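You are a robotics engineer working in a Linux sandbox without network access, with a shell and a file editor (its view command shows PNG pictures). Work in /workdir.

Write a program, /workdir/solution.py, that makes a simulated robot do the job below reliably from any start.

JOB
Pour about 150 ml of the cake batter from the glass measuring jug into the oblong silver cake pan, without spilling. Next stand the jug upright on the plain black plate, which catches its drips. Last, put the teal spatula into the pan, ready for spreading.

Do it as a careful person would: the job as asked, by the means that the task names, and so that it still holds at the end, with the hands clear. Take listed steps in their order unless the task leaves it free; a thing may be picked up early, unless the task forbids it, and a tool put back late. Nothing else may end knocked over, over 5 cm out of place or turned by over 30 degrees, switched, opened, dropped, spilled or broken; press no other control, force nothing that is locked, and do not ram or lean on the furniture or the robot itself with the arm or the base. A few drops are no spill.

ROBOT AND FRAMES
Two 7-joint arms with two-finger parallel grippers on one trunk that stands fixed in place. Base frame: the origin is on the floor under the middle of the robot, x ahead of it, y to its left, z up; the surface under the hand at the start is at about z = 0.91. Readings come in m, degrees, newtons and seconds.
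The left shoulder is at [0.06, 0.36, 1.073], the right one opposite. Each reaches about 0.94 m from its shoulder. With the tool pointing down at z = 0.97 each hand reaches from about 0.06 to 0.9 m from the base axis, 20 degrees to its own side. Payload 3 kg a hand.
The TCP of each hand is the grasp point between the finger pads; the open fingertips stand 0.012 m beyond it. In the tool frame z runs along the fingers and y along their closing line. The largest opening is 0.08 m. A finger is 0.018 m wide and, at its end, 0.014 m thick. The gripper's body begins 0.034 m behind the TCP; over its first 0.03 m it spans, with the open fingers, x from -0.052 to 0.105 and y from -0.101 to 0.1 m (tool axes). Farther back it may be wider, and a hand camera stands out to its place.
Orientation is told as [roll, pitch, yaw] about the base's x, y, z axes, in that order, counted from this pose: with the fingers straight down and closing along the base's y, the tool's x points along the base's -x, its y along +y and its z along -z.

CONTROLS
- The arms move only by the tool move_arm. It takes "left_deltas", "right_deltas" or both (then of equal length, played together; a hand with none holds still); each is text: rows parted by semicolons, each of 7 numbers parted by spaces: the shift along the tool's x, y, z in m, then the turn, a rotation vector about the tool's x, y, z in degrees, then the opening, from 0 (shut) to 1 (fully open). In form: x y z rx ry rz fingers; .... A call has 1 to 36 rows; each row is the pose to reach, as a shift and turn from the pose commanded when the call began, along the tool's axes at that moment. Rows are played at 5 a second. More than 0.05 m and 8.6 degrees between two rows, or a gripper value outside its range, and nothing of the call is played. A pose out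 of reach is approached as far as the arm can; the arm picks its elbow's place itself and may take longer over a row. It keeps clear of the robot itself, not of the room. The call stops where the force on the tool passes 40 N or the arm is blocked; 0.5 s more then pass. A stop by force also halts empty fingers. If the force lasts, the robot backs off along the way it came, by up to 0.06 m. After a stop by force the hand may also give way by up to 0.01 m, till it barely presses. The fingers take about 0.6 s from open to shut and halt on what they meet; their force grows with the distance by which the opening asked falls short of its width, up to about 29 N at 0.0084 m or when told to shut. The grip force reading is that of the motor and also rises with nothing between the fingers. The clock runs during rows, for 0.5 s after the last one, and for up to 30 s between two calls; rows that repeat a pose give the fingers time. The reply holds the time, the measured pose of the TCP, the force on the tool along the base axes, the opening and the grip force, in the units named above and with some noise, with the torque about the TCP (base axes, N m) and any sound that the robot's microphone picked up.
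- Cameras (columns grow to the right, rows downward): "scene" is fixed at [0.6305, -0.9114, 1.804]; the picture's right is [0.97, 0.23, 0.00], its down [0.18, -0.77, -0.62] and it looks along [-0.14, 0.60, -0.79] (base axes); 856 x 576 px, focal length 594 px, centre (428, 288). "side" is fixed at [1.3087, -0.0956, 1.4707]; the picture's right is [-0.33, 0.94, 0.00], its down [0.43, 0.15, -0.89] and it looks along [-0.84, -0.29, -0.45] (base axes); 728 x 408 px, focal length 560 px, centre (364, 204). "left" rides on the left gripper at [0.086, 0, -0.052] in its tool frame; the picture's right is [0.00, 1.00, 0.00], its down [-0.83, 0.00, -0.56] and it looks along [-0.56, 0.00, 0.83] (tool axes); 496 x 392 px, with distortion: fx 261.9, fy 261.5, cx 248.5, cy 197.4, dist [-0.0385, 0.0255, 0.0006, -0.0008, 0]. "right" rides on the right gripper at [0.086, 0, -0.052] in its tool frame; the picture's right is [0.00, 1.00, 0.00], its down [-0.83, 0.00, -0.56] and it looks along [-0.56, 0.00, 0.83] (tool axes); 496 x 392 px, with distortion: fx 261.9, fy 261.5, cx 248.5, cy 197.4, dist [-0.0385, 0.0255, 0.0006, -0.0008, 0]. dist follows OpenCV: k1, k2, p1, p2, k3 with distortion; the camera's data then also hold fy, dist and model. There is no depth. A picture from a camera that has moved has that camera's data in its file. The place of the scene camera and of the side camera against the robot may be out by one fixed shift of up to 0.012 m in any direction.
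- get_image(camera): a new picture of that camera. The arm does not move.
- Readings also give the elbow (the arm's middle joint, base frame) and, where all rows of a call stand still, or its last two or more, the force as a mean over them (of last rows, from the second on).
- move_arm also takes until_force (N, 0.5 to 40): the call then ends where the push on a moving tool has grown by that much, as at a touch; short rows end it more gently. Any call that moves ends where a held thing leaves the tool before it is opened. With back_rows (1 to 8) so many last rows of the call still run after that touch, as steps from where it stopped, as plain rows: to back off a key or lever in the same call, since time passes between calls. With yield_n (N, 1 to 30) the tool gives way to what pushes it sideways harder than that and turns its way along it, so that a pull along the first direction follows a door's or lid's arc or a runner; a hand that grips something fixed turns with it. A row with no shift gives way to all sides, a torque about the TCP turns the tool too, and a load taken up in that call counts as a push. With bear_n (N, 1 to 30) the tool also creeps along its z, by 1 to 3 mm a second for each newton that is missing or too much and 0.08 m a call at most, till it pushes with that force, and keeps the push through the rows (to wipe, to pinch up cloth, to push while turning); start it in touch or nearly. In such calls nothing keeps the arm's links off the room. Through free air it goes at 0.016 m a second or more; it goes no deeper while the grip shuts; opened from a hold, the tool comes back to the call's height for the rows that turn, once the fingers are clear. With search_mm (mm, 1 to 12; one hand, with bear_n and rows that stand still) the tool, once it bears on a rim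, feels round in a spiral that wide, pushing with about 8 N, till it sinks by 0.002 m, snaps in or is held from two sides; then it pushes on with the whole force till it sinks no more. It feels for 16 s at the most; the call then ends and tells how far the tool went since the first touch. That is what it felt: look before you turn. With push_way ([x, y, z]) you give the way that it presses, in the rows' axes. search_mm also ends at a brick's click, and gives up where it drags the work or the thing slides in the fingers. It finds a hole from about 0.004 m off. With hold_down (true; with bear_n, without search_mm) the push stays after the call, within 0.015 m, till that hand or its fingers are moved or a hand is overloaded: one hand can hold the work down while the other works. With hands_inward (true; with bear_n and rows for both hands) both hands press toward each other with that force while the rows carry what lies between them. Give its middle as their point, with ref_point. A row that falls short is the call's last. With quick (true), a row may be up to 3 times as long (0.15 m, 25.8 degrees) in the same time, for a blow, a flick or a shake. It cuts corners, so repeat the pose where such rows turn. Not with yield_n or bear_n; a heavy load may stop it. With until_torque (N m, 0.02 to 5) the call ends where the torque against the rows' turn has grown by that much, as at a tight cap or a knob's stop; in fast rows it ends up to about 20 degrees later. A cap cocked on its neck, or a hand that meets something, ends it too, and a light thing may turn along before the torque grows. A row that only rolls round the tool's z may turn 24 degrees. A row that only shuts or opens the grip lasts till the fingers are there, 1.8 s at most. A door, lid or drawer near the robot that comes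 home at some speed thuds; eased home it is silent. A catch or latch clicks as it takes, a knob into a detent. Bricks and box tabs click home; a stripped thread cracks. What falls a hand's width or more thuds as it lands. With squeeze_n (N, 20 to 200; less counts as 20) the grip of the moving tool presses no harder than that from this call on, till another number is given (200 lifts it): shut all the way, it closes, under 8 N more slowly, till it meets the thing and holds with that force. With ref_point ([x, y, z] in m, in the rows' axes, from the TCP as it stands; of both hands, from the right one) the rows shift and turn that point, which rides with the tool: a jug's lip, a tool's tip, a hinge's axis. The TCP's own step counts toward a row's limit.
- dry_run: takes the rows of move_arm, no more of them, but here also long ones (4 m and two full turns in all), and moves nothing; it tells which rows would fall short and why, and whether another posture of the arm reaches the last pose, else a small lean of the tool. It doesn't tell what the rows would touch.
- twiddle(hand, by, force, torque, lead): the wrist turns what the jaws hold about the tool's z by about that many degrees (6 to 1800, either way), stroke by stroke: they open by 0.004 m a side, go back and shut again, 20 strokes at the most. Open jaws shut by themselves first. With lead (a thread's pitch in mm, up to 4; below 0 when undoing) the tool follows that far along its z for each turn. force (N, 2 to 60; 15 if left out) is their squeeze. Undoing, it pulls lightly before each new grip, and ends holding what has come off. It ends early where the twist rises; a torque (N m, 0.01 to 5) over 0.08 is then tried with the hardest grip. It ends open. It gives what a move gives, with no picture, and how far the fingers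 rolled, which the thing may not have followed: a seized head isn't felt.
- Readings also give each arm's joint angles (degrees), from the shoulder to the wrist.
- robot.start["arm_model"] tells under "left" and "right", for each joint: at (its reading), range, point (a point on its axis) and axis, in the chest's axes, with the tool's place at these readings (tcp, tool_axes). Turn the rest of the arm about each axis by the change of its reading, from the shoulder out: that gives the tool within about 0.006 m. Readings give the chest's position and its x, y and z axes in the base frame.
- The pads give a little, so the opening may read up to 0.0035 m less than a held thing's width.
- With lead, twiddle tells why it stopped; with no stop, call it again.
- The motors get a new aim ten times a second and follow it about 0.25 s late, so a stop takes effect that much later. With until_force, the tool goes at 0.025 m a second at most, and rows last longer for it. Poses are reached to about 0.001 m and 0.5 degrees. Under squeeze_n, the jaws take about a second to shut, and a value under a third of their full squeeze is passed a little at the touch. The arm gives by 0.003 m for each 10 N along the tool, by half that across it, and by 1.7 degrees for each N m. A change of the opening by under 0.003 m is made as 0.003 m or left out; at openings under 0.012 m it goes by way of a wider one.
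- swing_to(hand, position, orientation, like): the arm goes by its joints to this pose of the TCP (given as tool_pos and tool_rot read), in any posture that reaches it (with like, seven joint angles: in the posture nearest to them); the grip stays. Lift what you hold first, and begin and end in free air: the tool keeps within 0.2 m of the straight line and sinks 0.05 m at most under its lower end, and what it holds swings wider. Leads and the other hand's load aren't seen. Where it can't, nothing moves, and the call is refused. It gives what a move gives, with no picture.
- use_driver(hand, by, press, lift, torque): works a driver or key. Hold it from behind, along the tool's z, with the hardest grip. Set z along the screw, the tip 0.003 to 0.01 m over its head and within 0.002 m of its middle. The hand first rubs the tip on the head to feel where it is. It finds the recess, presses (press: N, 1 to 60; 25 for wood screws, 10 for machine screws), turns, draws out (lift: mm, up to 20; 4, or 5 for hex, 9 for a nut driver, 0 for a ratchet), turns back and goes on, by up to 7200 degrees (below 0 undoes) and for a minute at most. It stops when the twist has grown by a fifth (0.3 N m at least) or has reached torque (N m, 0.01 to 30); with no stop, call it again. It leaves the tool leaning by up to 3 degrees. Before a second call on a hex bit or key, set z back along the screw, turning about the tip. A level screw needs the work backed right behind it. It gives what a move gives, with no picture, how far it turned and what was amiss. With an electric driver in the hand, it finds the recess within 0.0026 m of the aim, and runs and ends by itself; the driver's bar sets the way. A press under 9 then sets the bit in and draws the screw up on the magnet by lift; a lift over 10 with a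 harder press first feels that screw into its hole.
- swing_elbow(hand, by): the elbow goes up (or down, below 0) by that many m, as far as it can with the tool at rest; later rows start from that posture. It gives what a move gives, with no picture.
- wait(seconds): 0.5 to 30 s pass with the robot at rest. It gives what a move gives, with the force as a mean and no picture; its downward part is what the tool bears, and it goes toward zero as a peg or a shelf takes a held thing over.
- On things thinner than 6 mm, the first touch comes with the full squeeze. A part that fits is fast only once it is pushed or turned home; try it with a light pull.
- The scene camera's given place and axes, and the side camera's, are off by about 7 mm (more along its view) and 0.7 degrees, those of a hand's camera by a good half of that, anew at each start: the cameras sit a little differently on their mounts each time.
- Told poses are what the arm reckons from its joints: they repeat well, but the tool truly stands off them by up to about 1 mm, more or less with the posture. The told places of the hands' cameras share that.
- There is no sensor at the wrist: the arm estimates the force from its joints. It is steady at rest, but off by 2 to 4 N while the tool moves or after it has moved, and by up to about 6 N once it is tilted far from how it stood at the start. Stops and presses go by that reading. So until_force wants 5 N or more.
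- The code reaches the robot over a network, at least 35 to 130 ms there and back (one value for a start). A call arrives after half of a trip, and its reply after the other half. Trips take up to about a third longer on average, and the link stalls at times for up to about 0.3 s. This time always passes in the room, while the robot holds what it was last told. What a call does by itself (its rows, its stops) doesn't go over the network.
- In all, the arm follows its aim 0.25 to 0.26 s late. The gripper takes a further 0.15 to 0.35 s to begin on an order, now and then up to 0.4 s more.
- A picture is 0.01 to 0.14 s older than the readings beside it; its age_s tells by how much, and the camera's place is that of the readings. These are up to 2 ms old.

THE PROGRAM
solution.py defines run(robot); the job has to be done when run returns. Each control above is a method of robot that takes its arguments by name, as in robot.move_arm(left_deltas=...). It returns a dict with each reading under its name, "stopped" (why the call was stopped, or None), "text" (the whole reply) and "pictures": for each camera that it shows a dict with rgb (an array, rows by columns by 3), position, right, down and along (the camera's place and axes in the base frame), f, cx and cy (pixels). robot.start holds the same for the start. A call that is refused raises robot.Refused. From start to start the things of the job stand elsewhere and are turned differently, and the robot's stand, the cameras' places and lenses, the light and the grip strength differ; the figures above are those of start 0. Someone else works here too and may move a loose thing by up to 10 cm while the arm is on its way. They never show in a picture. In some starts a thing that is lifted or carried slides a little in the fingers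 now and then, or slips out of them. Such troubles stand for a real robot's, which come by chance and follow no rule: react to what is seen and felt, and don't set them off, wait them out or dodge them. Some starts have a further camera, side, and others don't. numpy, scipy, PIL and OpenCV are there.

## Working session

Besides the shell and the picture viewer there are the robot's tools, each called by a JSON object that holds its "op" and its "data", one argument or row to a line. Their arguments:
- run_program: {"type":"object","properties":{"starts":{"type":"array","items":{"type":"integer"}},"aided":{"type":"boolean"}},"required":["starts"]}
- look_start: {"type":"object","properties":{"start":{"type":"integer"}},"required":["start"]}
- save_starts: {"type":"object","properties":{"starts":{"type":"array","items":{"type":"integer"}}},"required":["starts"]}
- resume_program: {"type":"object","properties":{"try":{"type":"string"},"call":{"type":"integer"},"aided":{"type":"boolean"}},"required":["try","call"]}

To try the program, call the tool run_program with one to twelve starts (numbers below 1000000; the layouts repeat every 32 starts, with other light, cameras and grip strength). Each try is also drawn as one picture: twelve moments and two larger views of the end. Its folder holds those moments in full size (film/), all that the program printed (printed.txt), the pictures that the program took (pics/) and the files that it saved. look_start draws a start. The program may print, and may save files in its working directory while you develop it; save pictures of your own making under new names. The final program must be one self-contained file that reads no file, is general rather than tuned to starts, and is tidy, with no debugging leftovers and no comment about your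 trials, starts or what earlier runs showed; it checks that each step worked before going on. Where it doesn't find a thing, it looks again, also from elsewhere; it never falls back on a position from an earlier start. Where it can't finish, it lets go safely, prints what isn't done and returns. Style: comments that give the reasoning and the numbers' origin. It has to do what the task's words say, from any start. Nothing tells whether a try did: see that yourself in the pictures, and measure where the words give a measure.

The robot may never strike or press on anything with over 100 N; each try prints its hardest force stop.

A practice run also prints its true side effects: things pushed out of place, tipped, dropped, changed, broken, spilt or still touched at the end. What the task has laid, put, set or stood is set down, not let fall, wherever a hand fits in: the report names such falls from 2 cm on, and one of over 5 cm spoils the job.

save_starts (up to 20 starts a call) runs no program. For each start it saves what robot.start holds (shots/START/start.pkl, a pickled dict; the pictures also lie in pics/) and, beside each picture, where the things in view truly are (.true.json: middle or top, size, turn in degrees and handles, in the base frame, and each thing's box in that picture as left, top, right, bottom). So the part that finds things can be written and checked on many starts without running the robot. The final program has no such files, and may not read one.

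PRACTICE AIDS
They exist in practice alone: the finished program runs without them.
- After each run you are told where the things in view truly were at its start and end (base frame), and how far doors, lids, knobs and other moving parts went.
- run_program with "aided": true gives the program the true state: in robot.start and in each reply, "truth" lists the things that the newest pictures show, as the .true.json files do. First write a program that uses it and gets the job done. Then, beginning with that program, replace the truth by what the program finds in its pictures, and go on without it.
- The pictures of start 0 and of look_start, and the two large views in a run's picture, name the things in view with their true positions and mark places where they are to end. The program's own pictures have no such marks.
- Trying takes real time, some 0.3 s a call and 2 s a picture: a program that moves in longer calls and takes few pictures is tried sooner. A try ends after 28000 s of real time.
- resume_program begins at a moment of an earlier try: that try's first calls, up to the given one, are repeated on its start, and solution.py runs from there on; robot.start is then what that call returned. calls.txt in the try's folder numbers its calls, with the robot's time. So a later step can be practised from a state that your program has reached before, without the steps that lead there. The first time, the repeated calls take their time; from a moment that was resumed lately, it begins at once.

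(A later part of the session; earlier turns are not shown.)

```bash
cd /workdir && cat src/f_job.py
```

```text
# ---------------------------------------------------------------- the job

SHOULDER = np.array([0.06, -0.36, 1.073])       # the right one, from the task
LEFT_REST = tool_pose((0.40, 0.22, 1.30))       # out of the right arm's way
LEFT_YAWS = (-35, -50, -25, -35, -50)           # from there it sees the pan past the right hand
# Spots to look over the counter from 0.5 m, and the hand's yaw for each.  Together they cover its reach.
OVERVIEWS = [((0.64, -0.33), 0), ((0.88, -0.44), 0), ((0.70, -0.20), -25), ((0.55, -0.42), 0), ((0.60, -0.05), 20)]
# The outline of the gripper's body, in tool axes: a bar along the closing line, and the camera.
HAND = np.array([(x, y, 0) for x in (-0.04, 0.04) for y in np.linspace(-0.1, 0.1, 9)] + [(0.105, 0, 0)])

# The jug is wider than the fingers open, and it swings in a grip on its handle.  So its wall is pinched,
# as near the handle as the fingers fit, where it stays on top while the jug is tipped.
PINCH_BEARING = 34.0
SLIDE_LIMIT = 0.010                 # a third of the wall that is between the fingers
MOVED = 0.007                       # more than two close views of a thing that stands still differ by
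WIDTHS = {'jug': (0.002, 0.012), 'spatula': (0.007, 0.032)}     # about the 4 mm wall and the 14 mm handle
CARRY_Z = PAN_RIM_Z + 0.045         # of the jug's foot; it clears the rim even if it slides to the fingertips
POUR_SPOT = np.array([-0.055, 0.0, PUDDLE_Z])   # in the pan's frame; the puddle stays 20 mm off the walls
POUR_HEADING = -110.0               # of the spout: toward the robot's right, where the wrist can tip farthest
READY_TILT = 35.0                   # nothing runs yet; a half-full jug begins to pour at about 50 degrees

BALANCE_X = 0.025                   # on the spatula; gripped elsewhere, it swings down in the fingers
HANDLE_SPOTS = np.arange(-16, 4) / 100      # from that point toward the blade: where the handle can be gripped
SPATULA_CARRY_Z = 1.046             # it clears the pan's rim even if it slides 10 mm and tips 15 degrees
SPATULA_SLANT = 23.0                # at this angle it lies flat on the pan's floor of 0.304 by 0.202 m


def pouring(spot, tilt):
    """The jug's pose with its lip over the spot and its lowest point 25 mm above the pan's rim."""
    R = turn('z', POUR_HEADING) @ turn('y', tilt)
    foot = R @ ((JUG_OUTER, 0, 0) - JUG_LIP)
    return Pose(np.r_[spot[:2], PAN_RIM_Z + 0.025 - min(foot[2], 0)] - R @ JUG_LIP, R)


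def spatula_grip(axes, miss=0.0):
    """The tool's pose on the spatula, that far from its balance point toward the blade.  At this height
    the fingertips, 12 mm beyond the TCP, stand on what it lies on."""
    return Pose((BALANCE_X + miss, 0, 0.012 - SPATULA_Z), axes)


def strains_wrist(tool):
    """Whether the pose takes the right wrist to within 15 degrees of the end of its turn."""
    return abs(tool_yaw(tool) - MID_YAW) > 150


def same_place(a, b):
    """Whether two poses agree as well as the left camera can tell from 0.4 m; it isn't calibrated."""
    return apart(a, b) < 0.015 and angle_between(a, b) < 4


def hand_fits(tool, pan):
    """Whether the hand comes down to this pose 5 mm clear of the pan's rim and the foot of its wall."""
    rim, outward = PAN_RIM.outline(200)
    x, y, z = (tool.inverse() @ pan)(np.r_[rim, rim - 0.017 * outward - PAN_DEPTH * UP]).T
    # Bar, camera and fingers as boxes in tool axes, each with the margin added.
    bar, camera = (abs(x) < 0.045) & (abs(y) < 0.105), (abs(x - 0.07) < 0.04) & (abs(y) < 0.03)
    fingers = (abs(x) < 0.018) & (abs(y) < 0.04)
    return not np.any(((bar | camera) & (z < -0.029)) | (fingers & (z < 0.022)))


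class Job:
    def __init__(self, robot):
        self.robot, self.right, self.left = robot, Arm(robot, 'right'), Arm(robot, 'left')
        self.overviews = list(OVERVIEWS)
        self.pan = self.plate = self.jug = None         # where they were last seen or left
        self.pan_seen = None                            # the pan in the left camera's last view of it
        self.depth = 0.04                               # of the batter in the jug; a first guess
        self.puddle, self.radius = POUR_SPOT, 0.0       # of the batter in the pan, in the pan's frame
        self.load = self.grip = self.home = None        # what is held, the tool's pose on it, where it stood
        self.pinch, self.regrips = None, 0              # how the jug sits in the fingers; how often it slid
        self.blocked_bearing = None                     # the side of the handle where a pinch has failed
        self.fallen = None                              # what has slipped out of the fingers
        self.spot, self.tilt = None, 0.0                # where the jug's lip is kept over, and its tilt

    def search(self, name, find):
        """Look over the counter from one place after another, till the thing shows."""
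        self.right.opening = 0.0
        for spot, yaw in self.overviews:
            found = find(self.right.look(np.r_[spot, COUNTER_Z], 0.5, yaw))
            if found is not None:
                return found
        raise Trouble(f'the {name} is nowhere to be seen')

    def confirm_pan(self, view):
        """The pan as the left camera sees it, if it still stands where it was.  One view may take the
        floor's edge for the rim, so a new place is noted only when two views in a row agree on it."""
        view.hide(self.right.pose(np.r_[HAND - (0, 0, 0.034), HAND - (0, 0, 0.12)]))
        pan, before = find_pan(view, self.pan), self.pan_seen
        log('left', self.left.pose.p, off('pan', pan), DBG[-1], in_hand(self))
        self.pan_seen = pan
        if pan is None or same_place(pan, self.pan):
            return pan
        if before is not None and same_place(pan, before):
            self.pan = level_pose(*pan.p[:2], PAN_RIM_Z, pan.yaw)
            self.left.move(LEFT_REST)
        return None

    # ---- holding things

    @property
    def held(self):
        return self.right.pose @ self.grip.inverse()

    def close_on(self, name):
        """Shut the fingers, and check by their opening that they have met the thing."""
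        self.right.set_fingers(0.0)
        log('closed on', name, self.right.width, self.right.pose.p)
        if not WIDTHS[name][0] < self.right.width < WIDTHS[name][1]:
            raise Trouble(f'the fingers did not close on the {name}')

    def feel_hold(self):
        if self.right.width < WIDTHS[self.load][0]:
            self.fallen, self.load = self.load, None
            raise Trouble(f'the {self.fallen} has slipped out of the fingers')

    def carry(self, goal, speed=0.14, rate=36.0, slide_limit=np.inf):
        """Take what is held to the goal, in legs of about 3 s with a check of the hold after each."""
        for _ in range(8):
            path = self.right.path(goal @ self.grip, speed, rate, self.grip.inverse().p)
            leg = path if len(path) < 22 else path[:15]
            stopped = self.right.play(leg)
            self.feel_hold()
            if self.load == 'jug' and self.held.tilt < 12:
                seat = self.pinch.follow(self.right.picture(), self.depth)
                self.grip = jug_grip(*seat)
                log_grip(self, seat)
                # A jug that has slid is put back for a fresh grip.  If that hasn't helped twice, it is carried
                # as it hangs: the top of its wall still bears it, though with less to spare.
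                if seat[1] > slide_limit and self.regrips < 2:
                    self.regrips += 1
                    raise Trouble('the jug has slid too far in the fingers')
            if self.right.is_at(path[-1]):
                return
            # The robot also stops when the held thing merely slides; that is no reason to give up.
            if not self.right.is_at(leg[-1]) and 'held' not in str(stopped):
                break
        raise Trouble(f'the {self.load} did not get there ({stopped or "out of reach"})')

    def let_go(self, opening):
        """Open the fingers and draw them straight out."""
        self.right.set_fingers(opening)
        self.load = None
        self.right.play(self.right.path(self.right.pose @ Pose((0, 0, -0.06)), speed=0.08))

    def set_down(self, goal, too_high=np.inf):
        """Lower what is held till it rests, and let it go, unless it has met something that far above the goal."""
        if self.right.touch_down(goal @ self.grip, 0.004) > too_high:
            raise Trouble(f'something is under the {self.load}')
        if self.load == 'jug':
            self.jug = level_pose(*self.held.p[:2], goal.p[2], self.held.yaw)
        log('set down', self.load, (1000 * (self.held.p - goal.p)).round(1), round(self.held.tilt, 1), self.right.reply['right_wrist_force'])
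        self.let_go(0.04 if self.load == 'jug' else 0.03)

    # ---- taking the jug

    def measure_jug(self):
        """Find the jug from afar, then measure it in four close views, which also calibrate the camera."""
        batter = self.search('jug', lambda view: find_batter(view, self.pan, self.depth))
        self.right.opening = OPEN
        views = [self.right.look(batter.p + 0.02 * UP, 0.28, yaw, pitch)
                 for yaw, pitch in ((45, 0), (0, 25), (-20, -15), (-75, -5))]
        mount, misfit = calibrate_mount(views, batter.p)
        # The specks are found to a fraction of the plan's 1 mm cell, so a larger misfit means false matches.
        if misfit < 0.001:
            self.right.mount = mount
        for view in views:
            view.correct(self.right.mount)
        ground = PLATE_WELL_Z if apart(batter, self.plate) < 0.06 else COUNTER_Z
        jug, depth, match = find_jug(views, (*batter.p[:2], ground), self.depth)
        log('jug', off('jug', jug), 'match %.2f V %.0f misfit %.2f' % (match, volume(depth), misfit * 1000), (1000 * mount).round(1))
        if match < PRINT_SHOWS:
            raise Trouble('the jug is not where it seemed to be')
        self.jug, self.depth = jug, depth
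        return jug

    def take_jug(self):
        """Pinch the jug's wall beside the handle and lift it, with a look before and after the fingers shut."""
        jug = self.measure_jug()

        def drawback(bearing):
            # Toward the pan nothing stands as high as the hand.  The wrist's range and an earlier touch weigh more.
            tool = jug @ jug_grip(bearing)
            spread = np.linalg.norm((tool(HAND) - self.pan.p)[:, :2], axis=1).max()
            return spread + 2 * strains_wrist(tool) + (bearing == self.blocked_bearing)

        bearing = min(-PINCH_BEARING, PINCH_BEARING, key=drawback)
        tool = jug @ jug_grip(bearing)
        above = tool @ Pose((0, 0, -0.07))
        self.right.opening = 0.04
        self.right.move(above.shifted(0.04 * UP))
        self.right.move(above)
        seen, match = refit_jug([self.right.picture()], jug, self.depth)
        log('pre-grasp', bearing, round(tool_yaw(tool)), off('jug', seen), 'match %.2f' % match)
        if match < PRINT_SHOWS or apart(seen, jug) > MOVED:
            raise Trouble('the jug was moved')
        if self.right.play(self.right.path(tool, speed=0.025), until_force=10) or not self.right.is_at(tool):
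            self.blocked_bearing = bearing
            raise Trouble('the way to the jug is not free')
        self.close_on('jug')
        self.pinch = Pinch(self.right.picture(), bearing, self.depth)
        log('pinch', self.pinch.error.round(4), 'match %.2f' % self.pinch.match)
        # This close the fingers hide much of the print, so it matches less well than from afar.
        if self.pinch.match < 0.2 or abs(self.pinch.error[0]) > 7:
            self.blocked_bearing = bearing
            raise Trouble('the jug does not sit in the fingers as it should')
        self.load, self.grip, self.home = 'jug', jug_grip(bearing), jug
        self.carry(jug.shifted(0.015 * UP), speed=0.03, slide_limit=SLIDE_LIMIT)
        self.carry(level_pose(*jug.p[:2], CARRY_Z, jug.yaw), speed=0.08, slide_limit=SLIDE_LIMIT)

    # ---- pouring

    def over_pan(self):
        """The upright jug's pose before and after the pour: its spout is over the pan, where drips belong."""
        return level_pose(*(self.pan.p[:2] + (-0.1, -0.03)), CARRY_Z, POUR_HEADING)

    def tip(self, tilt, rate):
        """Tip the jug about its lip."""
        tilts = np.linspace(self.tilt, tilt, int(abs(tilt - self.tilt) / rate / ROW_TIME) + 2)[1:]
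        stopped = self.right.play([pouring(self.spot, t) @ self.grip for t in tilts])
        self.tilt = self.held.tilt if stopped else tilt
        self.feel_hold()

    def see_puddle(self, view, pan):
        """Bring the puddle's measure up to date.  Gives whether it shows."""
        middle, radius, share = measure_puddle(view, pan(self.puddle), self.radius)
        log('  puddle t %.1f tilt %.1f V %.1f share %.2f' % (self.right.reply['time'], self.tilt, puddle_ml(radius), share), (1000 * pan.inverse()(middle)[:2]).round(), in_hand(self))
        # The stream hides part of the edge, but less than 40 %; a disc under 8 mm may be a mere glint.
        shows = share > 0.6 and radius > 0.008
        if shows:
            self.puddle, self.radius = pan.inverse()(middle), radius
        return shows

    def let_run(self, pan, blind_tilt):
        """Tip on till the wanted amount is as good as in the pan, or the puddle can't be followed.
        If no puddle has shown by blind_tilt, the jug is tipped back, to be watched from another side."""
        self.tip(45, 10)        # just short of where it begins to run
        times, amounts, unseen = [], [], 0
        while self.tilt < 110 and len(times) < 100:
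            unseen = 0 if self.see_puddle(self.left.picture(), pan) else unseen + 1
            times, amounts = times + [self.right.reply['time']], amounts + [puddle_ml(self.radius)]
            flow = (amounts[-1] - amounts[-3:][0]) / max(times[-1] - times[-3:][0], 0.5)
            # About a second's flow and 2.5 ml still arrive while the jug is tipped back.
            if amounts[-1] + flow + 2.5 > WANTED_ML or (unseen > 1 and (self.radius or self.tilt > blind_tilt)):
                break
            # The flow (ml/s) is eased off toward the end.  0.4 degrees a step make up for the sinking level.
            wanted = np.clip((WANTED_ML - amounts[-1]) / 5, 2.5, 10)
            self.tip(self.tilt + np.clip(0.4 + 0.3 * (wanted - flow), -2, 2), 12)
        self.tip(READY_TILT, 30)
        self.robot.wait(seconds=1)

    def pour(self):
        """The right hand tips the jug while the left hand's camera measures the puddle that grows in the pan."""
        self.left.move(LEFT_REST)
        self.pan = self.search('pan', find_pan)
        self.plate = self.search('plate', find_plate)
        log('pan', off('pan', self.pan), 'plate', off('plate', self.plate))
        self.take_jug()
        total = volume(self.depth) + puddle_ml(self.radius)
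        self.carry(self.over_pan(), slide_limit=SLIDE_LIMIT)
        for rounds, yaw in enumerate(LEFT_YAWS):
            self.spot = self.pan(self.puddle)
            self.carry(pouring(self.spot, READY_TILT), rate=25)
            self.tilt = READY_TILT
            view = self.left.look(self.spot, 0.40, yaw, -6)
            pan = self.confirm_pan(view)
            if pan is None:
                continue
            self.see_puddle(view, pan)
            if puddle_ml(self.radius) < ENOUGH_ML:
                # By 64 degrees a jug that holds 200 ml has begun to pour; later rounds allow for less.
                self.let_run(pan, 64 + 3 * rounds)
            shows = self.see_puddle(self.left.picture(), pan)
            self.depth = batter_depth(total - puddle_ml(self.radius))
            if shows and puddle_ml(self.radius) > ENOUGH_ML:
                print(f'Poured {puddle_ml(self.radius):.0f} ml.')
                self.left.move(LEFT_REST)
                self.right_jug()
                return
        raise Trouble(f'only {puddle_ml(self.radius):.0f} ml show in the pan')

    def right_jug(self):
        """Bring the jug upright again."""
        self.carry(self.over_pan())
        self.tilt = 0.0

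    # ---- standing the jug on the plate

    def by_plate(self, offset):
        """The jug's pose at an offset (away from the shoulder, sideways, up) from the plate's middle.  The
        plate can lie at the very end of the arm's reach, so the jug is held from the shoulder's side."""
        frame = level_pose(*self.plate.p[:2], PLATE_WELL_Z, heading(self.plate.p - SHOULDER))
        return frame @ level_pose(*offset, 180 - heading(self.grip.p))

    def plate_behind(self, view, jug, needed=PLATE_SURE):
        """The plate, looked for round a jug that may hide part of it."""
        view.hide(batter_body(jug, self.depth))
        return find_plate(view, (jug.p, 0.3), needed)

    def aim_at_plate(self):
        """Look at the plate past the jug, then bring the jug close over it.  Gives where it is to stand."""
        for height in (CARRY_Z - PLATE_WELL_Z, 0.2):
            self.carry(self.by_plate((-0.08, -0.015, height)))
            plate = self.plate_behind(self.right.picture(), self.held)
            log('  plate', off('plate', plate))
            if plate is not None:
                break
        else:
            raise Trouble('the plate is not where it was')
        self.plate = plate
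        # Out of reach, the jug may stand 18 mm short and still on the flat of the plate, and go in leaning.
        for short, lean in ((0, 0), (0.006, 0), (0.012, 0), (0.012, 1.5), (0.014, 3), (0.016, 5), (0.018, 8)):
            goal = self.by_plate((-short, 0, JUG_OUTER * np.sin(np.radians(lean))))
            sideways = turn('z', heading(plate.p - SHOULDER))[:, 1]
            goal = Pose(goal.p, Rotation.from_rotvec(-lean * sideways, degrees=True).as_matrix() @ goal.R)
            if self.right.reaches(goal.shifted(0.04 * UP) @ self.grip):
                break
        log('short', short, lean)
        self.carry(goal.shifted(0.03 * UP))
        return goal

    def jug_is_on_plate(self):
        self.right.opening = OPEN
        for yaw, pitch in ((0, 20), (-30, -10), (25, 0)):
            view = self.right.look(self.jug.p + 0.04 * UP, 0.3, yaw, pitch)
            jug, match = refit_jug([view], self.jug, self.depth)
            log('standing jug', off('jug', jug), 'match %.2f' % match)
            plate = self.plate_behind(view, jug, PLATE_LIKELY)
            # Within 30 mm of the middle the jug's foot is on the plate's flat.
            if match > PRINT_SHOWS and plate is not None and apart(jug, plate) < 0.03:
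                return True
        return False

    def stand_jug(self):
        """Set the jug down on the plate.  If it had to be put down before, it is taken up again."""
        if self.load is None:
            self.plate = self.search('plate', lambda view: self.plate_behind(view, self.jug))
            self.take_jug()
        goal = self.aim_at_plate()
        # From here the jug hides most of the plate, but enough shows to tell whether it has been moved.
        plate = self.plate_behind(self.right.picture(), self.held, PLATE_LIKELY)
        if plate is None or apart(plate, self.plate) > 0.02:
            goal = self.aim_at_plate()
        self.set_down(goal, too_high=0.008)
        self.right.move(self.right.pose.shifted((-0.05, 0, 0.05)))
        if not self.jug_is_on_plate():
            raise Trouble('the jug does not stand on the plate')

    # ---- the spatula

    def measure_spatula(self):
        """Its pose, and the tool's axes on it.  After a fall it may lean on the pan, so it is seen from two sides."""
        rough = self.search('spatula', find_spatula)
        # The camera goes on the blade's side, unless the wrist can't turn so.
        axes = min(turn('z', 180) @ TOOL_DOWN, TOOL_DOWN, key=lambda R: strains_wrist(rough @ Pose(R=R)))
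        self.right.opening = 0.03
        views = [self.right.look(rough((BALANCE_X, side, 0)), 0.28, tool_yaw(rough @ Pose(R=axes)), 28)
                 for side in (-0.06, 0.06)]
        fits = [find_spatula(view, rough.p[2]) for view in views]
        spatula = place_spatula(views, fits) if all(fits) else None
        log('spatula', off('spatula', rough), [off('spatula', fit) for fit in fits], off('spatula', spatula), np.round(DBG[-1], 2))
        if spatula is None or not -0.01 < spatula(SPATULA_ENDS)[:, 2].min() - COUNTER_Z < 0.09:
            raise Trouble('the spatula is not where it seemed to be')
        # Within the two views' error of the counter, it lies flat on it.
        if spatula.p[2] < COUNTER_Z + 0.015:
            spatula = level_pose(*spatula.p[:2], COUNTER_Z + SPATULA_Z, spatula.yaw)
        return spatula, axes

    def pushing_pose(self, spatula, way):
        """Beside the pan the hand may have no room across the handle, and yet have it along it.  So the shut
        fingers stand 10 mm off the spatula's end, with the camera on the side away from the pan."""
        spot = spatula.p - 0.18 * way + (0.012 - SPATULA_Z) * UP
        return max((tool_pose(spot, spatula.yaw + side) for side in (-90, 90)),
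                   key=lambda tool: np.linalg.norm(tool(CAMERA_AT) - self.pan.p) - strains_wrist(tool))

    def stand_fingers(self, tool):
        """Bring the shut fingers down onto the counter."""
        self.right.opening = 0.0
        self.right.move(tool.shifted(0.15 * UP))
        self.right.move(tool.shifted(0.02 * UP), speed=0.1)
        if self.right.touch_down(tool, 0.002, beyond=0.003) > 0.004:
            raise Trouble('something lies at the end of the spatula')

    def make_room(self, spatula, axes):
        """Slide the spatula along its length, the shortest way that frees its balance point with 15 mm to spare.
        It is drawn by its handle where the hand fits on that, and else pushed by its end."""
        for miss in sorted(np.arange(-50, 51) / 100, key=abs):
            if not hand_fits(spatula @ spatula_grip(axes, miss), self.pan):
                continue
            way, length = np.sign(miss) * turn('z', spatula.yaw)[:, 0], abs(miss) + 0.015
            if HANDLE_SPOTS[0] <= miss <= HANDLE_SPOTS[-1]:
                self.grip_spatula(spatula, axes)
                self.right.nudge(length * way + 0.002 * UP)
                self.let_go(0.03)
            elif hand_fits(self.pushing_pose(spatula, way), self.pan):
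                self.stand_fingers(self.pushing_pose(spatula, way))
                self.right.nudge((length + 0.01) * way)
            else:
                continue
            log('  made room', miss, self.right.pose.p)
            self.right.move(self.right.pose.shifted(0.1 * UP - 0.005 * way), speed=0.1)
            return

    def take_spatula(self):
        """Within 15 mm of its balance point the spatula stays level in the fingers.  If it lies low down
        beside the pan, so close that the hand doesn't fit there, it is moved first."""
        spatula, axes = self.measure_spatula()
        cramped = not any(hand_fits(spatula @ spatula_grip(axes, miss), self.pan) for miss in (-0.01, 0, 0.01))
        if cramped and spatula.p[2] < COUNTER_Z + 0.03 and PAN_RIM.distance(self.pan.inverse()(spatula.p)) > 0:
            self.make_room(spatula, axes)
            spatula, axes = self.measure_spatula()
        self.grip_spatula(spatula, axes)

    def grip_spatula(self, spatula, axes):
        """Close the fingers on the handle, as near its balance point as the pan leaves room for the hand."""
        # A lean of 7 degrees lifts one end of the hand over the rim, should the spatula lie off-centre in the pan.
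        choices = product(HANDLE_SPOTS, (0, -7, 7))
        for miss, lean in sorted(choices, key=lambda choice: abs(choice[0]) + abs(choice[1]) / 500):
            grip = spatula_grip(axes, miss)
            tool = spatula @ grip @ Pose(R=turn('x', lean))
            if hand_fits(tool, self.pan):
                break
        else:
            raise Trouble('there is no room for the hand beside the pan')
        self.right.move(tool @ Pose((0, 0, -0.1)))
        self.right.move(tool @ Pose((0, 0, -0.05)))
        # From the handle's side the fingers hide the blade, and over 20 mm down the handle it is out of the
        # picture.  There this last look is of no use, and the check is left to the fingers' closing.
        if axes[0, 0] > 0 and miss > -0.025:
            seen = refit_spatula(self.right.picture(), spatula)
            log('  pre-grasp', grip.p, lean, off('spatula', seen), np.round(DBG[-1], 2))
            if seen is None or apart(seen, spatula) > MOVED:
                raise Trouble('the spatula was moved')
        self.right.move(tool @ Pose((0, 0, -0.015)), speed=0.06)
        self.right.touch_down(tool, 0.002, beyond=0.006)
        self.close_on('spatula')
        self.load, self.grip = 'spatula', grip
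        self.home = self.held

    def in_pan(self):
        """The spatula's pose on the pan's floor: its blade in the batter, the hand midway between the long walls."""
        def drawback(pose):
            return abs(tool_yaw(pose @ self.grip) - self.right.yaw) + 360 * strains_wrist(pose @ self.grip)

        poses = [level_pose(0, 0, SPATULA_Z + 0.002 - PAN_DEPTH, 180 + side * SPATULA_SLANT) for side in (-1, 1)]
        return min((self.pan @ pose.shifted((0.003, -pose(self.grip.p)[1], 0)) for pose in poses), key=drawback)

    def spatula_is_in_pan(self, yaw):
        """Look at the pan, note where it stands, and tell whether both ends of the spatula are inside its rim."""
        self.right.opening = OPEN
        view = self.right.look(self.pan.p, 0.4, yaw)
        pan = find_pan(view, self.pan) or self.search('pan', find_pan)
        self.pan = level_pose(*pan.p[:2], PAN_RIM_Z, pan.yaw)
        log('pan', off('pan', pan), 'right camera V %.1f' % puddle_ml(measure_puddle(view, pan(self.puddle), self.radius)[1]))
        spatula = find_spatula(view)
        log('in pan?', off('spatula', spatula))
        return spatula is not None and PAN_RIM.distance((pan.inverse() @ spatula)(SPATULA_ENDS)).max() < 0

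    def lay_spatula(self):
        """Lay the spatula flat in the pan.  If it has fallen in, it is taken up once more and laid properly."""
        fallen, self.fallen = self.fallen, None
        if self.spatula_is_in_pan(0) and fallen != 'spatula':
            return
        self.take_spatula()
        # The blade fills the right camera's picture, so the left one makes sure of the pan.
        for yaw in LEFT_YAWS:
            self.left.aim(self.pan.p, 0.46, yaw - 15, -6)
            goal = self.in_pan()
            for over in (self.held, goal):
                self.carry(level_pose(*over.p[:2], SPATULA_CARRY_Z, over.yaw), speed=0.16, rate=40)
            if self.confirm_pan(self.left.picture()):
                break
        else:
            raise Trouble('the pan is not where it was')
        self.carry(goal.shifted(0.025 * UP), speed=0.1)
        self.set_down(goal, too_high=0.02)
        self.left.move(LEFT_REST)
        self.right.move(self.right.pose.shifted(0.08 * UP))
        if not (self.spatula_is_in_pan(0) or self.spatula_is_in_pan(-25)):
            raise Trouble('the spatula does not lie in the pan')

    # ---- when something goes wrong

    def put_back(self):
        """Take what is held back to where it stood."""
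        if self.tilt:
            self.right_jug()
        height = self.held.p[2] if apart(self.held, self.home) < 0.02 else max(self.held.p[2], CARRY_Z)
        self.carry(level_pose(*self.held.p[:2], height, self.held.yaw), speed=0.08)
        self.carry(level_pose(*self.home.p[:2], height, self.home.yaw))
        self.carry(self.home.shifted(0.015 * UP), speed=0.08)
        self.set_down(self.home)

    def recover(self):
        """Leave the right hand empty, open and well above everything."""
        self.left.play(self.left.path(LEFT_REST))
        if self.load is None and self.right.pose.p[2] < 1.1:
            self.let_go(0.04)
        elif self.load is not None:
            try:
                self.put_back()
            except (Trouble, self.robot.Refused):
                if self.load is not None:
                    self.set_down(level_pose(*self.held.p[:2], COUNTER_Z, self.held.yaw))
        self.tilt = 0.0
        self.right.play(self.right.path(self.right.pose.shifted(np.clip(1.2 - self.right.pose.p[2], 0, 0.15) * UP)))
        self.overviews.append(self.overviews.pop(0))

    def attempt(self, step):
        """Give the step six tries, each with a fresh look from another place."""
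        for _ in range(6):
            try:
                step()
                return True
            except (Trouble, self.robot.Refused, ValueError) as trouble:    # the last: a fit has broken down
                log('TROUBLE', self.right.reply['time'], trouble)
                print(f'Trouble: {trouble}.')
                self.recover()
        return False


def run(robot):
    job = Job(robot)
    steps = [('pouring the batter', job.pour), ('standing the jug on the plate', job.stand_jug),
             ('putting the spatula into the pan', job.lay_spatula)]
    while steps and job.attempt(steps[0][1]):
        steps.pop(0)
    print(f'Not done: {"; ".join(name for name, _ in steps)}.' if steps else 'All done.')
```

```bash
cd /workdir && cat src/e_arm.py src/a_head.py; ls runs/048_start112/pics runs/048_start112/film
```

```text
# ---------------------------------------------------------------- the arms

OPEN = 0.08
ROW_TIME = 0.2
MID_YAW = 40.0      # the right wrist turns about 165 degrees to either side of this yaw


def tool_yaw(pose):
    """The part of the tool's turn that is about the vertical."""
    _, _, z, w = Rotation.from_matrix(pose.R @ TOOL_DOWN).as_quat()
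    return wrap(np.degrees(2 * np.arctan2(z, w)), MID_YAW)


def tool_pose(place, yaw=0.0, pitch=0.0):
    return Pose(place, turn('z', yaw) @ turn('y', pitch) @ TOOL_DOWN)


def viewpoint(target, distance, yaw, pitch):
    """The tool's pose with its camera aimed at the target.  At pitch 34 it looks straight down."""
    pose = tool_pose(target, yaw, pitch)
    return pose.shifted(-pose.R @ (distance * CAMERA_ALONG + CAMERA_AT))


class Arm:
    """Moves are worked out from the measured pose, so that stops and sag leave no error behind."""

    def __init__(self, robot, side):
        self.robot, self.side, self.reply = robot, side, robot.start
        self.opening = OPEN
        self.yaw = tool_yaw(self.pose)      # counted on through full turns, as the wrist does
        self.mount = np.zeros(6)

    @property
    def pose(self):
        return Pose(self.reply[f'{self.side}_tool_pos'], turn('xyz', self.reply[f'{self.side}_tool_rot']) @ TOOL_DOWN)

    @property
    def width(self):
        return self.reply[f'{self.side}_gripper_width']

    def rows(self, poses):
        """The poses as the argument of move_arm or dry_run."""
        steps = [self.pose.inverse() @ pose for pose in poses]
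        rows = [(*s.p, *Rotation.from_matrix(s.R).as_rotvec(degrees=True), self.opening / OPEN) for s in steps]
        return {f'{self.side}_deltas': ';'.join(' '.join(f'{value:.5f}' for value in row) for row in rows)}

    def path(self, goal, speed=0.22, rate=40.0, about=np.zeros(3)):
        """Poses a row apart that take the tool's point 'about' straight to its goal, easing in and out.
        The yaw goes the way that the wrist can, which may be the long way round."""
        start, swing = self.pose, tool_yaw(goal) - self.yaw
        rest = Rotation.from_matrix(start.R.T @ turn('z', -swing) @ goal.R).as_rotvec()
        angle, shift = abs(swing) + np.degrees(np.linalg.norm(rest)), goal(about) - start(about)
        length = np.linalg.norm(shift) + np.radians(angle) * np.linalg.norm(about)
        count = int(max(length / speed, angle / rate) / ROW_TIME) + 2
        steps = np.r_[0.5, np.ones(count - 2), 0.5] if count > 2 else np.ones(1)
        poses = []
        for part in np.cumsum(steps) / steps.sum():
            R = turn('z', part * swing) @ start.R @ Rotation.from_rotvec(part * rest).as_matrix()
            poses.append(Pose(start(about) + part * shift - R @ about, R))
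        return poses

    def play(self, poses, **options):
        """Play the poses as rows.  Gives why that was stopped, or None."""
        for first in range(0, len(poses), 36):
            part = poses[first:first + 36]
            self.reply = self.robot.move_arm(**self.rows(part), **options)
            nearest = int(np.argmin([angle_between(pose, self.pose) for pose in part]))
            for pose in part[:nearest] + [self.pose]:
                self.yaw = wrap(tool_yaw(pose), self.yaw)
            if self.reply['stopped']:
                return self.reply['stopped']
        return None

    def is_at(self, goal):
        # The arm gives by 3 mm for each 10 N and 1.7 degrees for each N m; the bounds allow for a load.
        return np.linalg.norm(self.pose.p - goal.p) < 0.008 and angle_between(self.pose, goal) < 4

    def move(self, goal, **pace):
        stopped = self.play(self.path(goal, **pace))
        if not self.is_at(goal):
            raise Trouble(f'the {self.side} hand fell short ({stopped or "out of reach"})')

    def reaches(self, goal):
        """Whether the arm can follow the path there, by a dry run of at most 36 of its poses."""
        poses = self.path(goal)
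        return 'fall short' not in self.robot.dry_run(**self.rows(poses[::-len(poses) // 36][::-1]))['text']

    def touch_down(self, goal, close, beyond=0.02):
        """Lower the tool toward the goal till it touches, and ease off.  Gives how far above the goal that was."""
        for _ in range(4):
            before = self.pose.p[2]
            self.play(self.path(goal.shifted(-beyond * UP), speed=0.012), until_force=5)
            height = self.pose.p[2] - goal.p[2]
            log('  touch', round(1000 * height, 1), self.reply[f'{self.side}_wrist_force'])
            # The force reading wanders by up to 4 N, so an early stop counts only if the next push gets no lower.
            if height < close or self.pose.p[2] > before - 0.0015:
                break
        self.play([self.pose.shifted(0.001 * UP)])
        return height

    def nudge(self, shift):
        """Shift the tool slowly, and stop at 10 N: well over the reading's error and a light thing's friction."""
        self.play(self.path(self.pose.shifted(shift), speed=0.025), until_force=10)

    def set_fingers(self, opening):
        # Up to 0.75 s pass before the fingers begin, and they take 0.6 s.
        self.opening = opening
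        self.play([self.pose] * 6)

    def picture(self):
        return View(self.robot.get_image(camera=self.side)['pictures'][self.side], self.width, self.mount)

    def aim(self, target, distance, yaw, pitch):
        """Point the camera at the target.  Where the view asked for is out of reach, a flatter or a farther one."""
        for farther, lean in product((0, 0.05, 0.1), np.arange(pitch, -21, -6)):
            pose = viewpoint(target, distance + farther, yaw, lean)
            if self.reaches(pose.shifted(0.015 * UP)):
                self.play(self.path(pose) + [pose])
                return

    def look(self, target, distance, yaw=0.0, pitch=20.0):
        self.aim(target, distance, yaw, pitch)
        return self.picture()
"""Pour 150 ml of batter into the cake pan, stand the jug on the black plate, lay the spatula in the pan.

The right hand does the work, and its camera the measuring.  Lengths are in m, angles in degrees
and volumes in ml.  The things' shapes were measured in pictures; their places are always looked up.
"""
from itertools import product

import cv2
import numpy as np
from scipy.optimize import least_squares
from scipy.spatial.transform import Rotation

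WANTED_ML = 150.0
ENOUGH_ML = 138.0                           # a second pour adds about 10 ml at the least
COUNTER_Z = 0.91                            # from the task
UP = np.array([0.0, 0.0, 1.0])
TOOL_DOWN = np.diag([-1.0, 1.0, -1.0])      # the tool's axes at orientation [0, 0, 0]
CAMERA_AT = np.array([0.086, 0.0, -0.052])  # the hand camera's place and line of sight, in tool axes
CAMERA_ALONG = np.array([-0.562, 0.0, 0.827])


class Trouble(Exception):
    """A step can't be finished."""


# ---------------------------------------------------------------- geometry

def turn(axis, degrees):
    return Rotation.from_euler(axis, degrees, degrees=True).as_matrix()


def heading(vector):
    return np.degrees(np.arctan2(vector[1], vector[0]))


def wrap(angle, middle=0.0):
    return (angle - middle + 180) % 360 - 180 + middle


class Pose:
    """A place p and axes R.  Poses chain with @ and carry points when called."""

    def __init__(self, p=(0, 0, 0), R=np.eye(3)):
        self.p, self.R = np.array(p, float), np.array(R, float)

    def __matmul__(self, other):
        return Pose(self(other.p), self.R @ other.R)

    def __call__(self, points):
        return np.asarray(points, float) @ self.R.T + self.p

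    def inverse(self):
        return Pose(-self.R.T @ self.p, self.R.T)

    def shifted(self, by):
        return Pose(self.p + by, self.R)

    def nudged(self, step):
        """Shifted by step[:3] and turned by the rotation vector step[3:] (radians), in its own axes."""
        return self @ Pose(step[:3], Rotation.from_rotvec(step[3:6]).as_matrix())

    @property
    def yaw(self):
        return heading(self.R[:, 0])

    @property
    def tilt(self):
        return np.degrees(np.arccos(min(1.0, self.R[2, 2])))


def level_pose(x, y, z, yaw):
    return Pose((x, y, z), turn('z', yaw))


def angle_between(a, b):
    return np.degrees(Rotation.from_matrix(a.R.T @ b.R).magnitude())


def apart(a, b):
    """The distance of two poses, seen from above."""
    return np.linalg.norm((a.p - b.p)[:2])


runs/048_start112/film:
00_0s.png
01_20s.png
02_33s.png
03_51s.png
04_68s.png
05_80s.png
06_100s.png
07_115s.png
08_137s.png
09_163s.png
10_184s.png
11_216s.png

runs/048_start112/pics:
000_left.json
000_left.png
000_right.json
000_right.png
000_scene.json
000_scene.png
000_side.json
000_side.png
004_right.json
004_right.png
011_right.json
011_right.png
016_right.json
016_right.png
019_right.json
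019_right.png
022_right.json
022_right.png
026_right.json
026_right.png
029_right.json
029_right.png
033_right.json
033_right.png
036_right.json
036_right.png
040_right.json
040_right.png
044_right.json
044_right.png
046_right.json
046_right.png
049_right.json
049_right.png
052_right.json
052_right.png
058_left.json
058_left.png
060_left.json
060_left.png
062_left.json
062_left.png
065_left.json
065_left.png
067_left.json
067_left.png
069_left.json
069_left.png
071_left.json
071_left.png
073_left.json
073_left.png
075_left.json
075_left.png
078_left.json
078_left.png
080_left.json
080_left.png
082_left.json
082_left.png
084_left.json
084_left.png
086_left.json
086_left.png
089_left.json
089_left.png
091_left.json
091_left.png
093_left.json
093_left.png
095_left.json
095_left.png
097_left.json
097_left.png
099_left.json
099_left.png
102_left.json
102_left.png
104_left.json
104_left.png
106_left.json
106_left.png
108_left.json
108_left.png
110_left.json
110_left.png
112_left.json
112_left.png
115_left.json
115_left.png
117_left.json
117_left.png
120_left.json
120_left.png
124_right.json
124_right.png
127_right.json
127_right.png
129_right.json
129_right.png
130_right.json
130_right.png
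134_right.json
134_right.png
135_right.json
135_right.png
149_right.json
149_right.png
155_right.json
155_right.png
158_right.json
158_right.png
162_right.json
162_right.png
165_right.json
165_right.png
168_right.json
168_right.png
179_left.json
179_left.png
190_right.json
190_right.png
197_right.json
197_right.png
202_right.json
202_right.png
206_right.json
206_right.png
220_left.json
220_left.png
234_right.json
234_right.png
```

```bash
cd /workdir && grep -n "PAN_RIM_Z\|PAN_DEPTH\|SPATULA_Z\b\|SPATULA_ENDS" src/d_things.py | head -20; python3 -c "
import cv2,numpy as np
r='runs/048_start112/'
ims=[cv2.imread(r+'pics/'+n+'.png') for n in ['168_right','179_left','190_right','220_left']]
ims=[cv2.resize(i,None,fx=1.5,fy=1.5,interpolation=cv2.INTER_CUBIC) for i in ims]
cv2.imwrite('v112.png',np.vstack([np.hstack(ims[:2]),np.hstack(ims[2:])]))
"
```

```text
7:PAN_RIM_Z = 0.981                       # it stands on the hob
8:PAN_DEPTH = 0.055
40:    plan, found = Plan(view, *ANYWHERE, PAN_RIM_Z, 0.005), []
50:        return rim[3] - 5 * (abs(rim[0].p[2] - PAN_RIM_Z) + sum(min(apart(rim[0], pan), 0.02) for pan in last))
103:SPATULA_ENDS = [(0.155, 0, 0), (-0.155, 0, 0)]
104:SPATULA_Z = 0.005                       # of its middle, over what it lies on
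145:def find_spatula(view, z=COUNTER_Z + SPATULA_Z):
150:    heights = COUNTER_Z + SPATULA_Z + np.arange(0, 0.13, 0.015)
```

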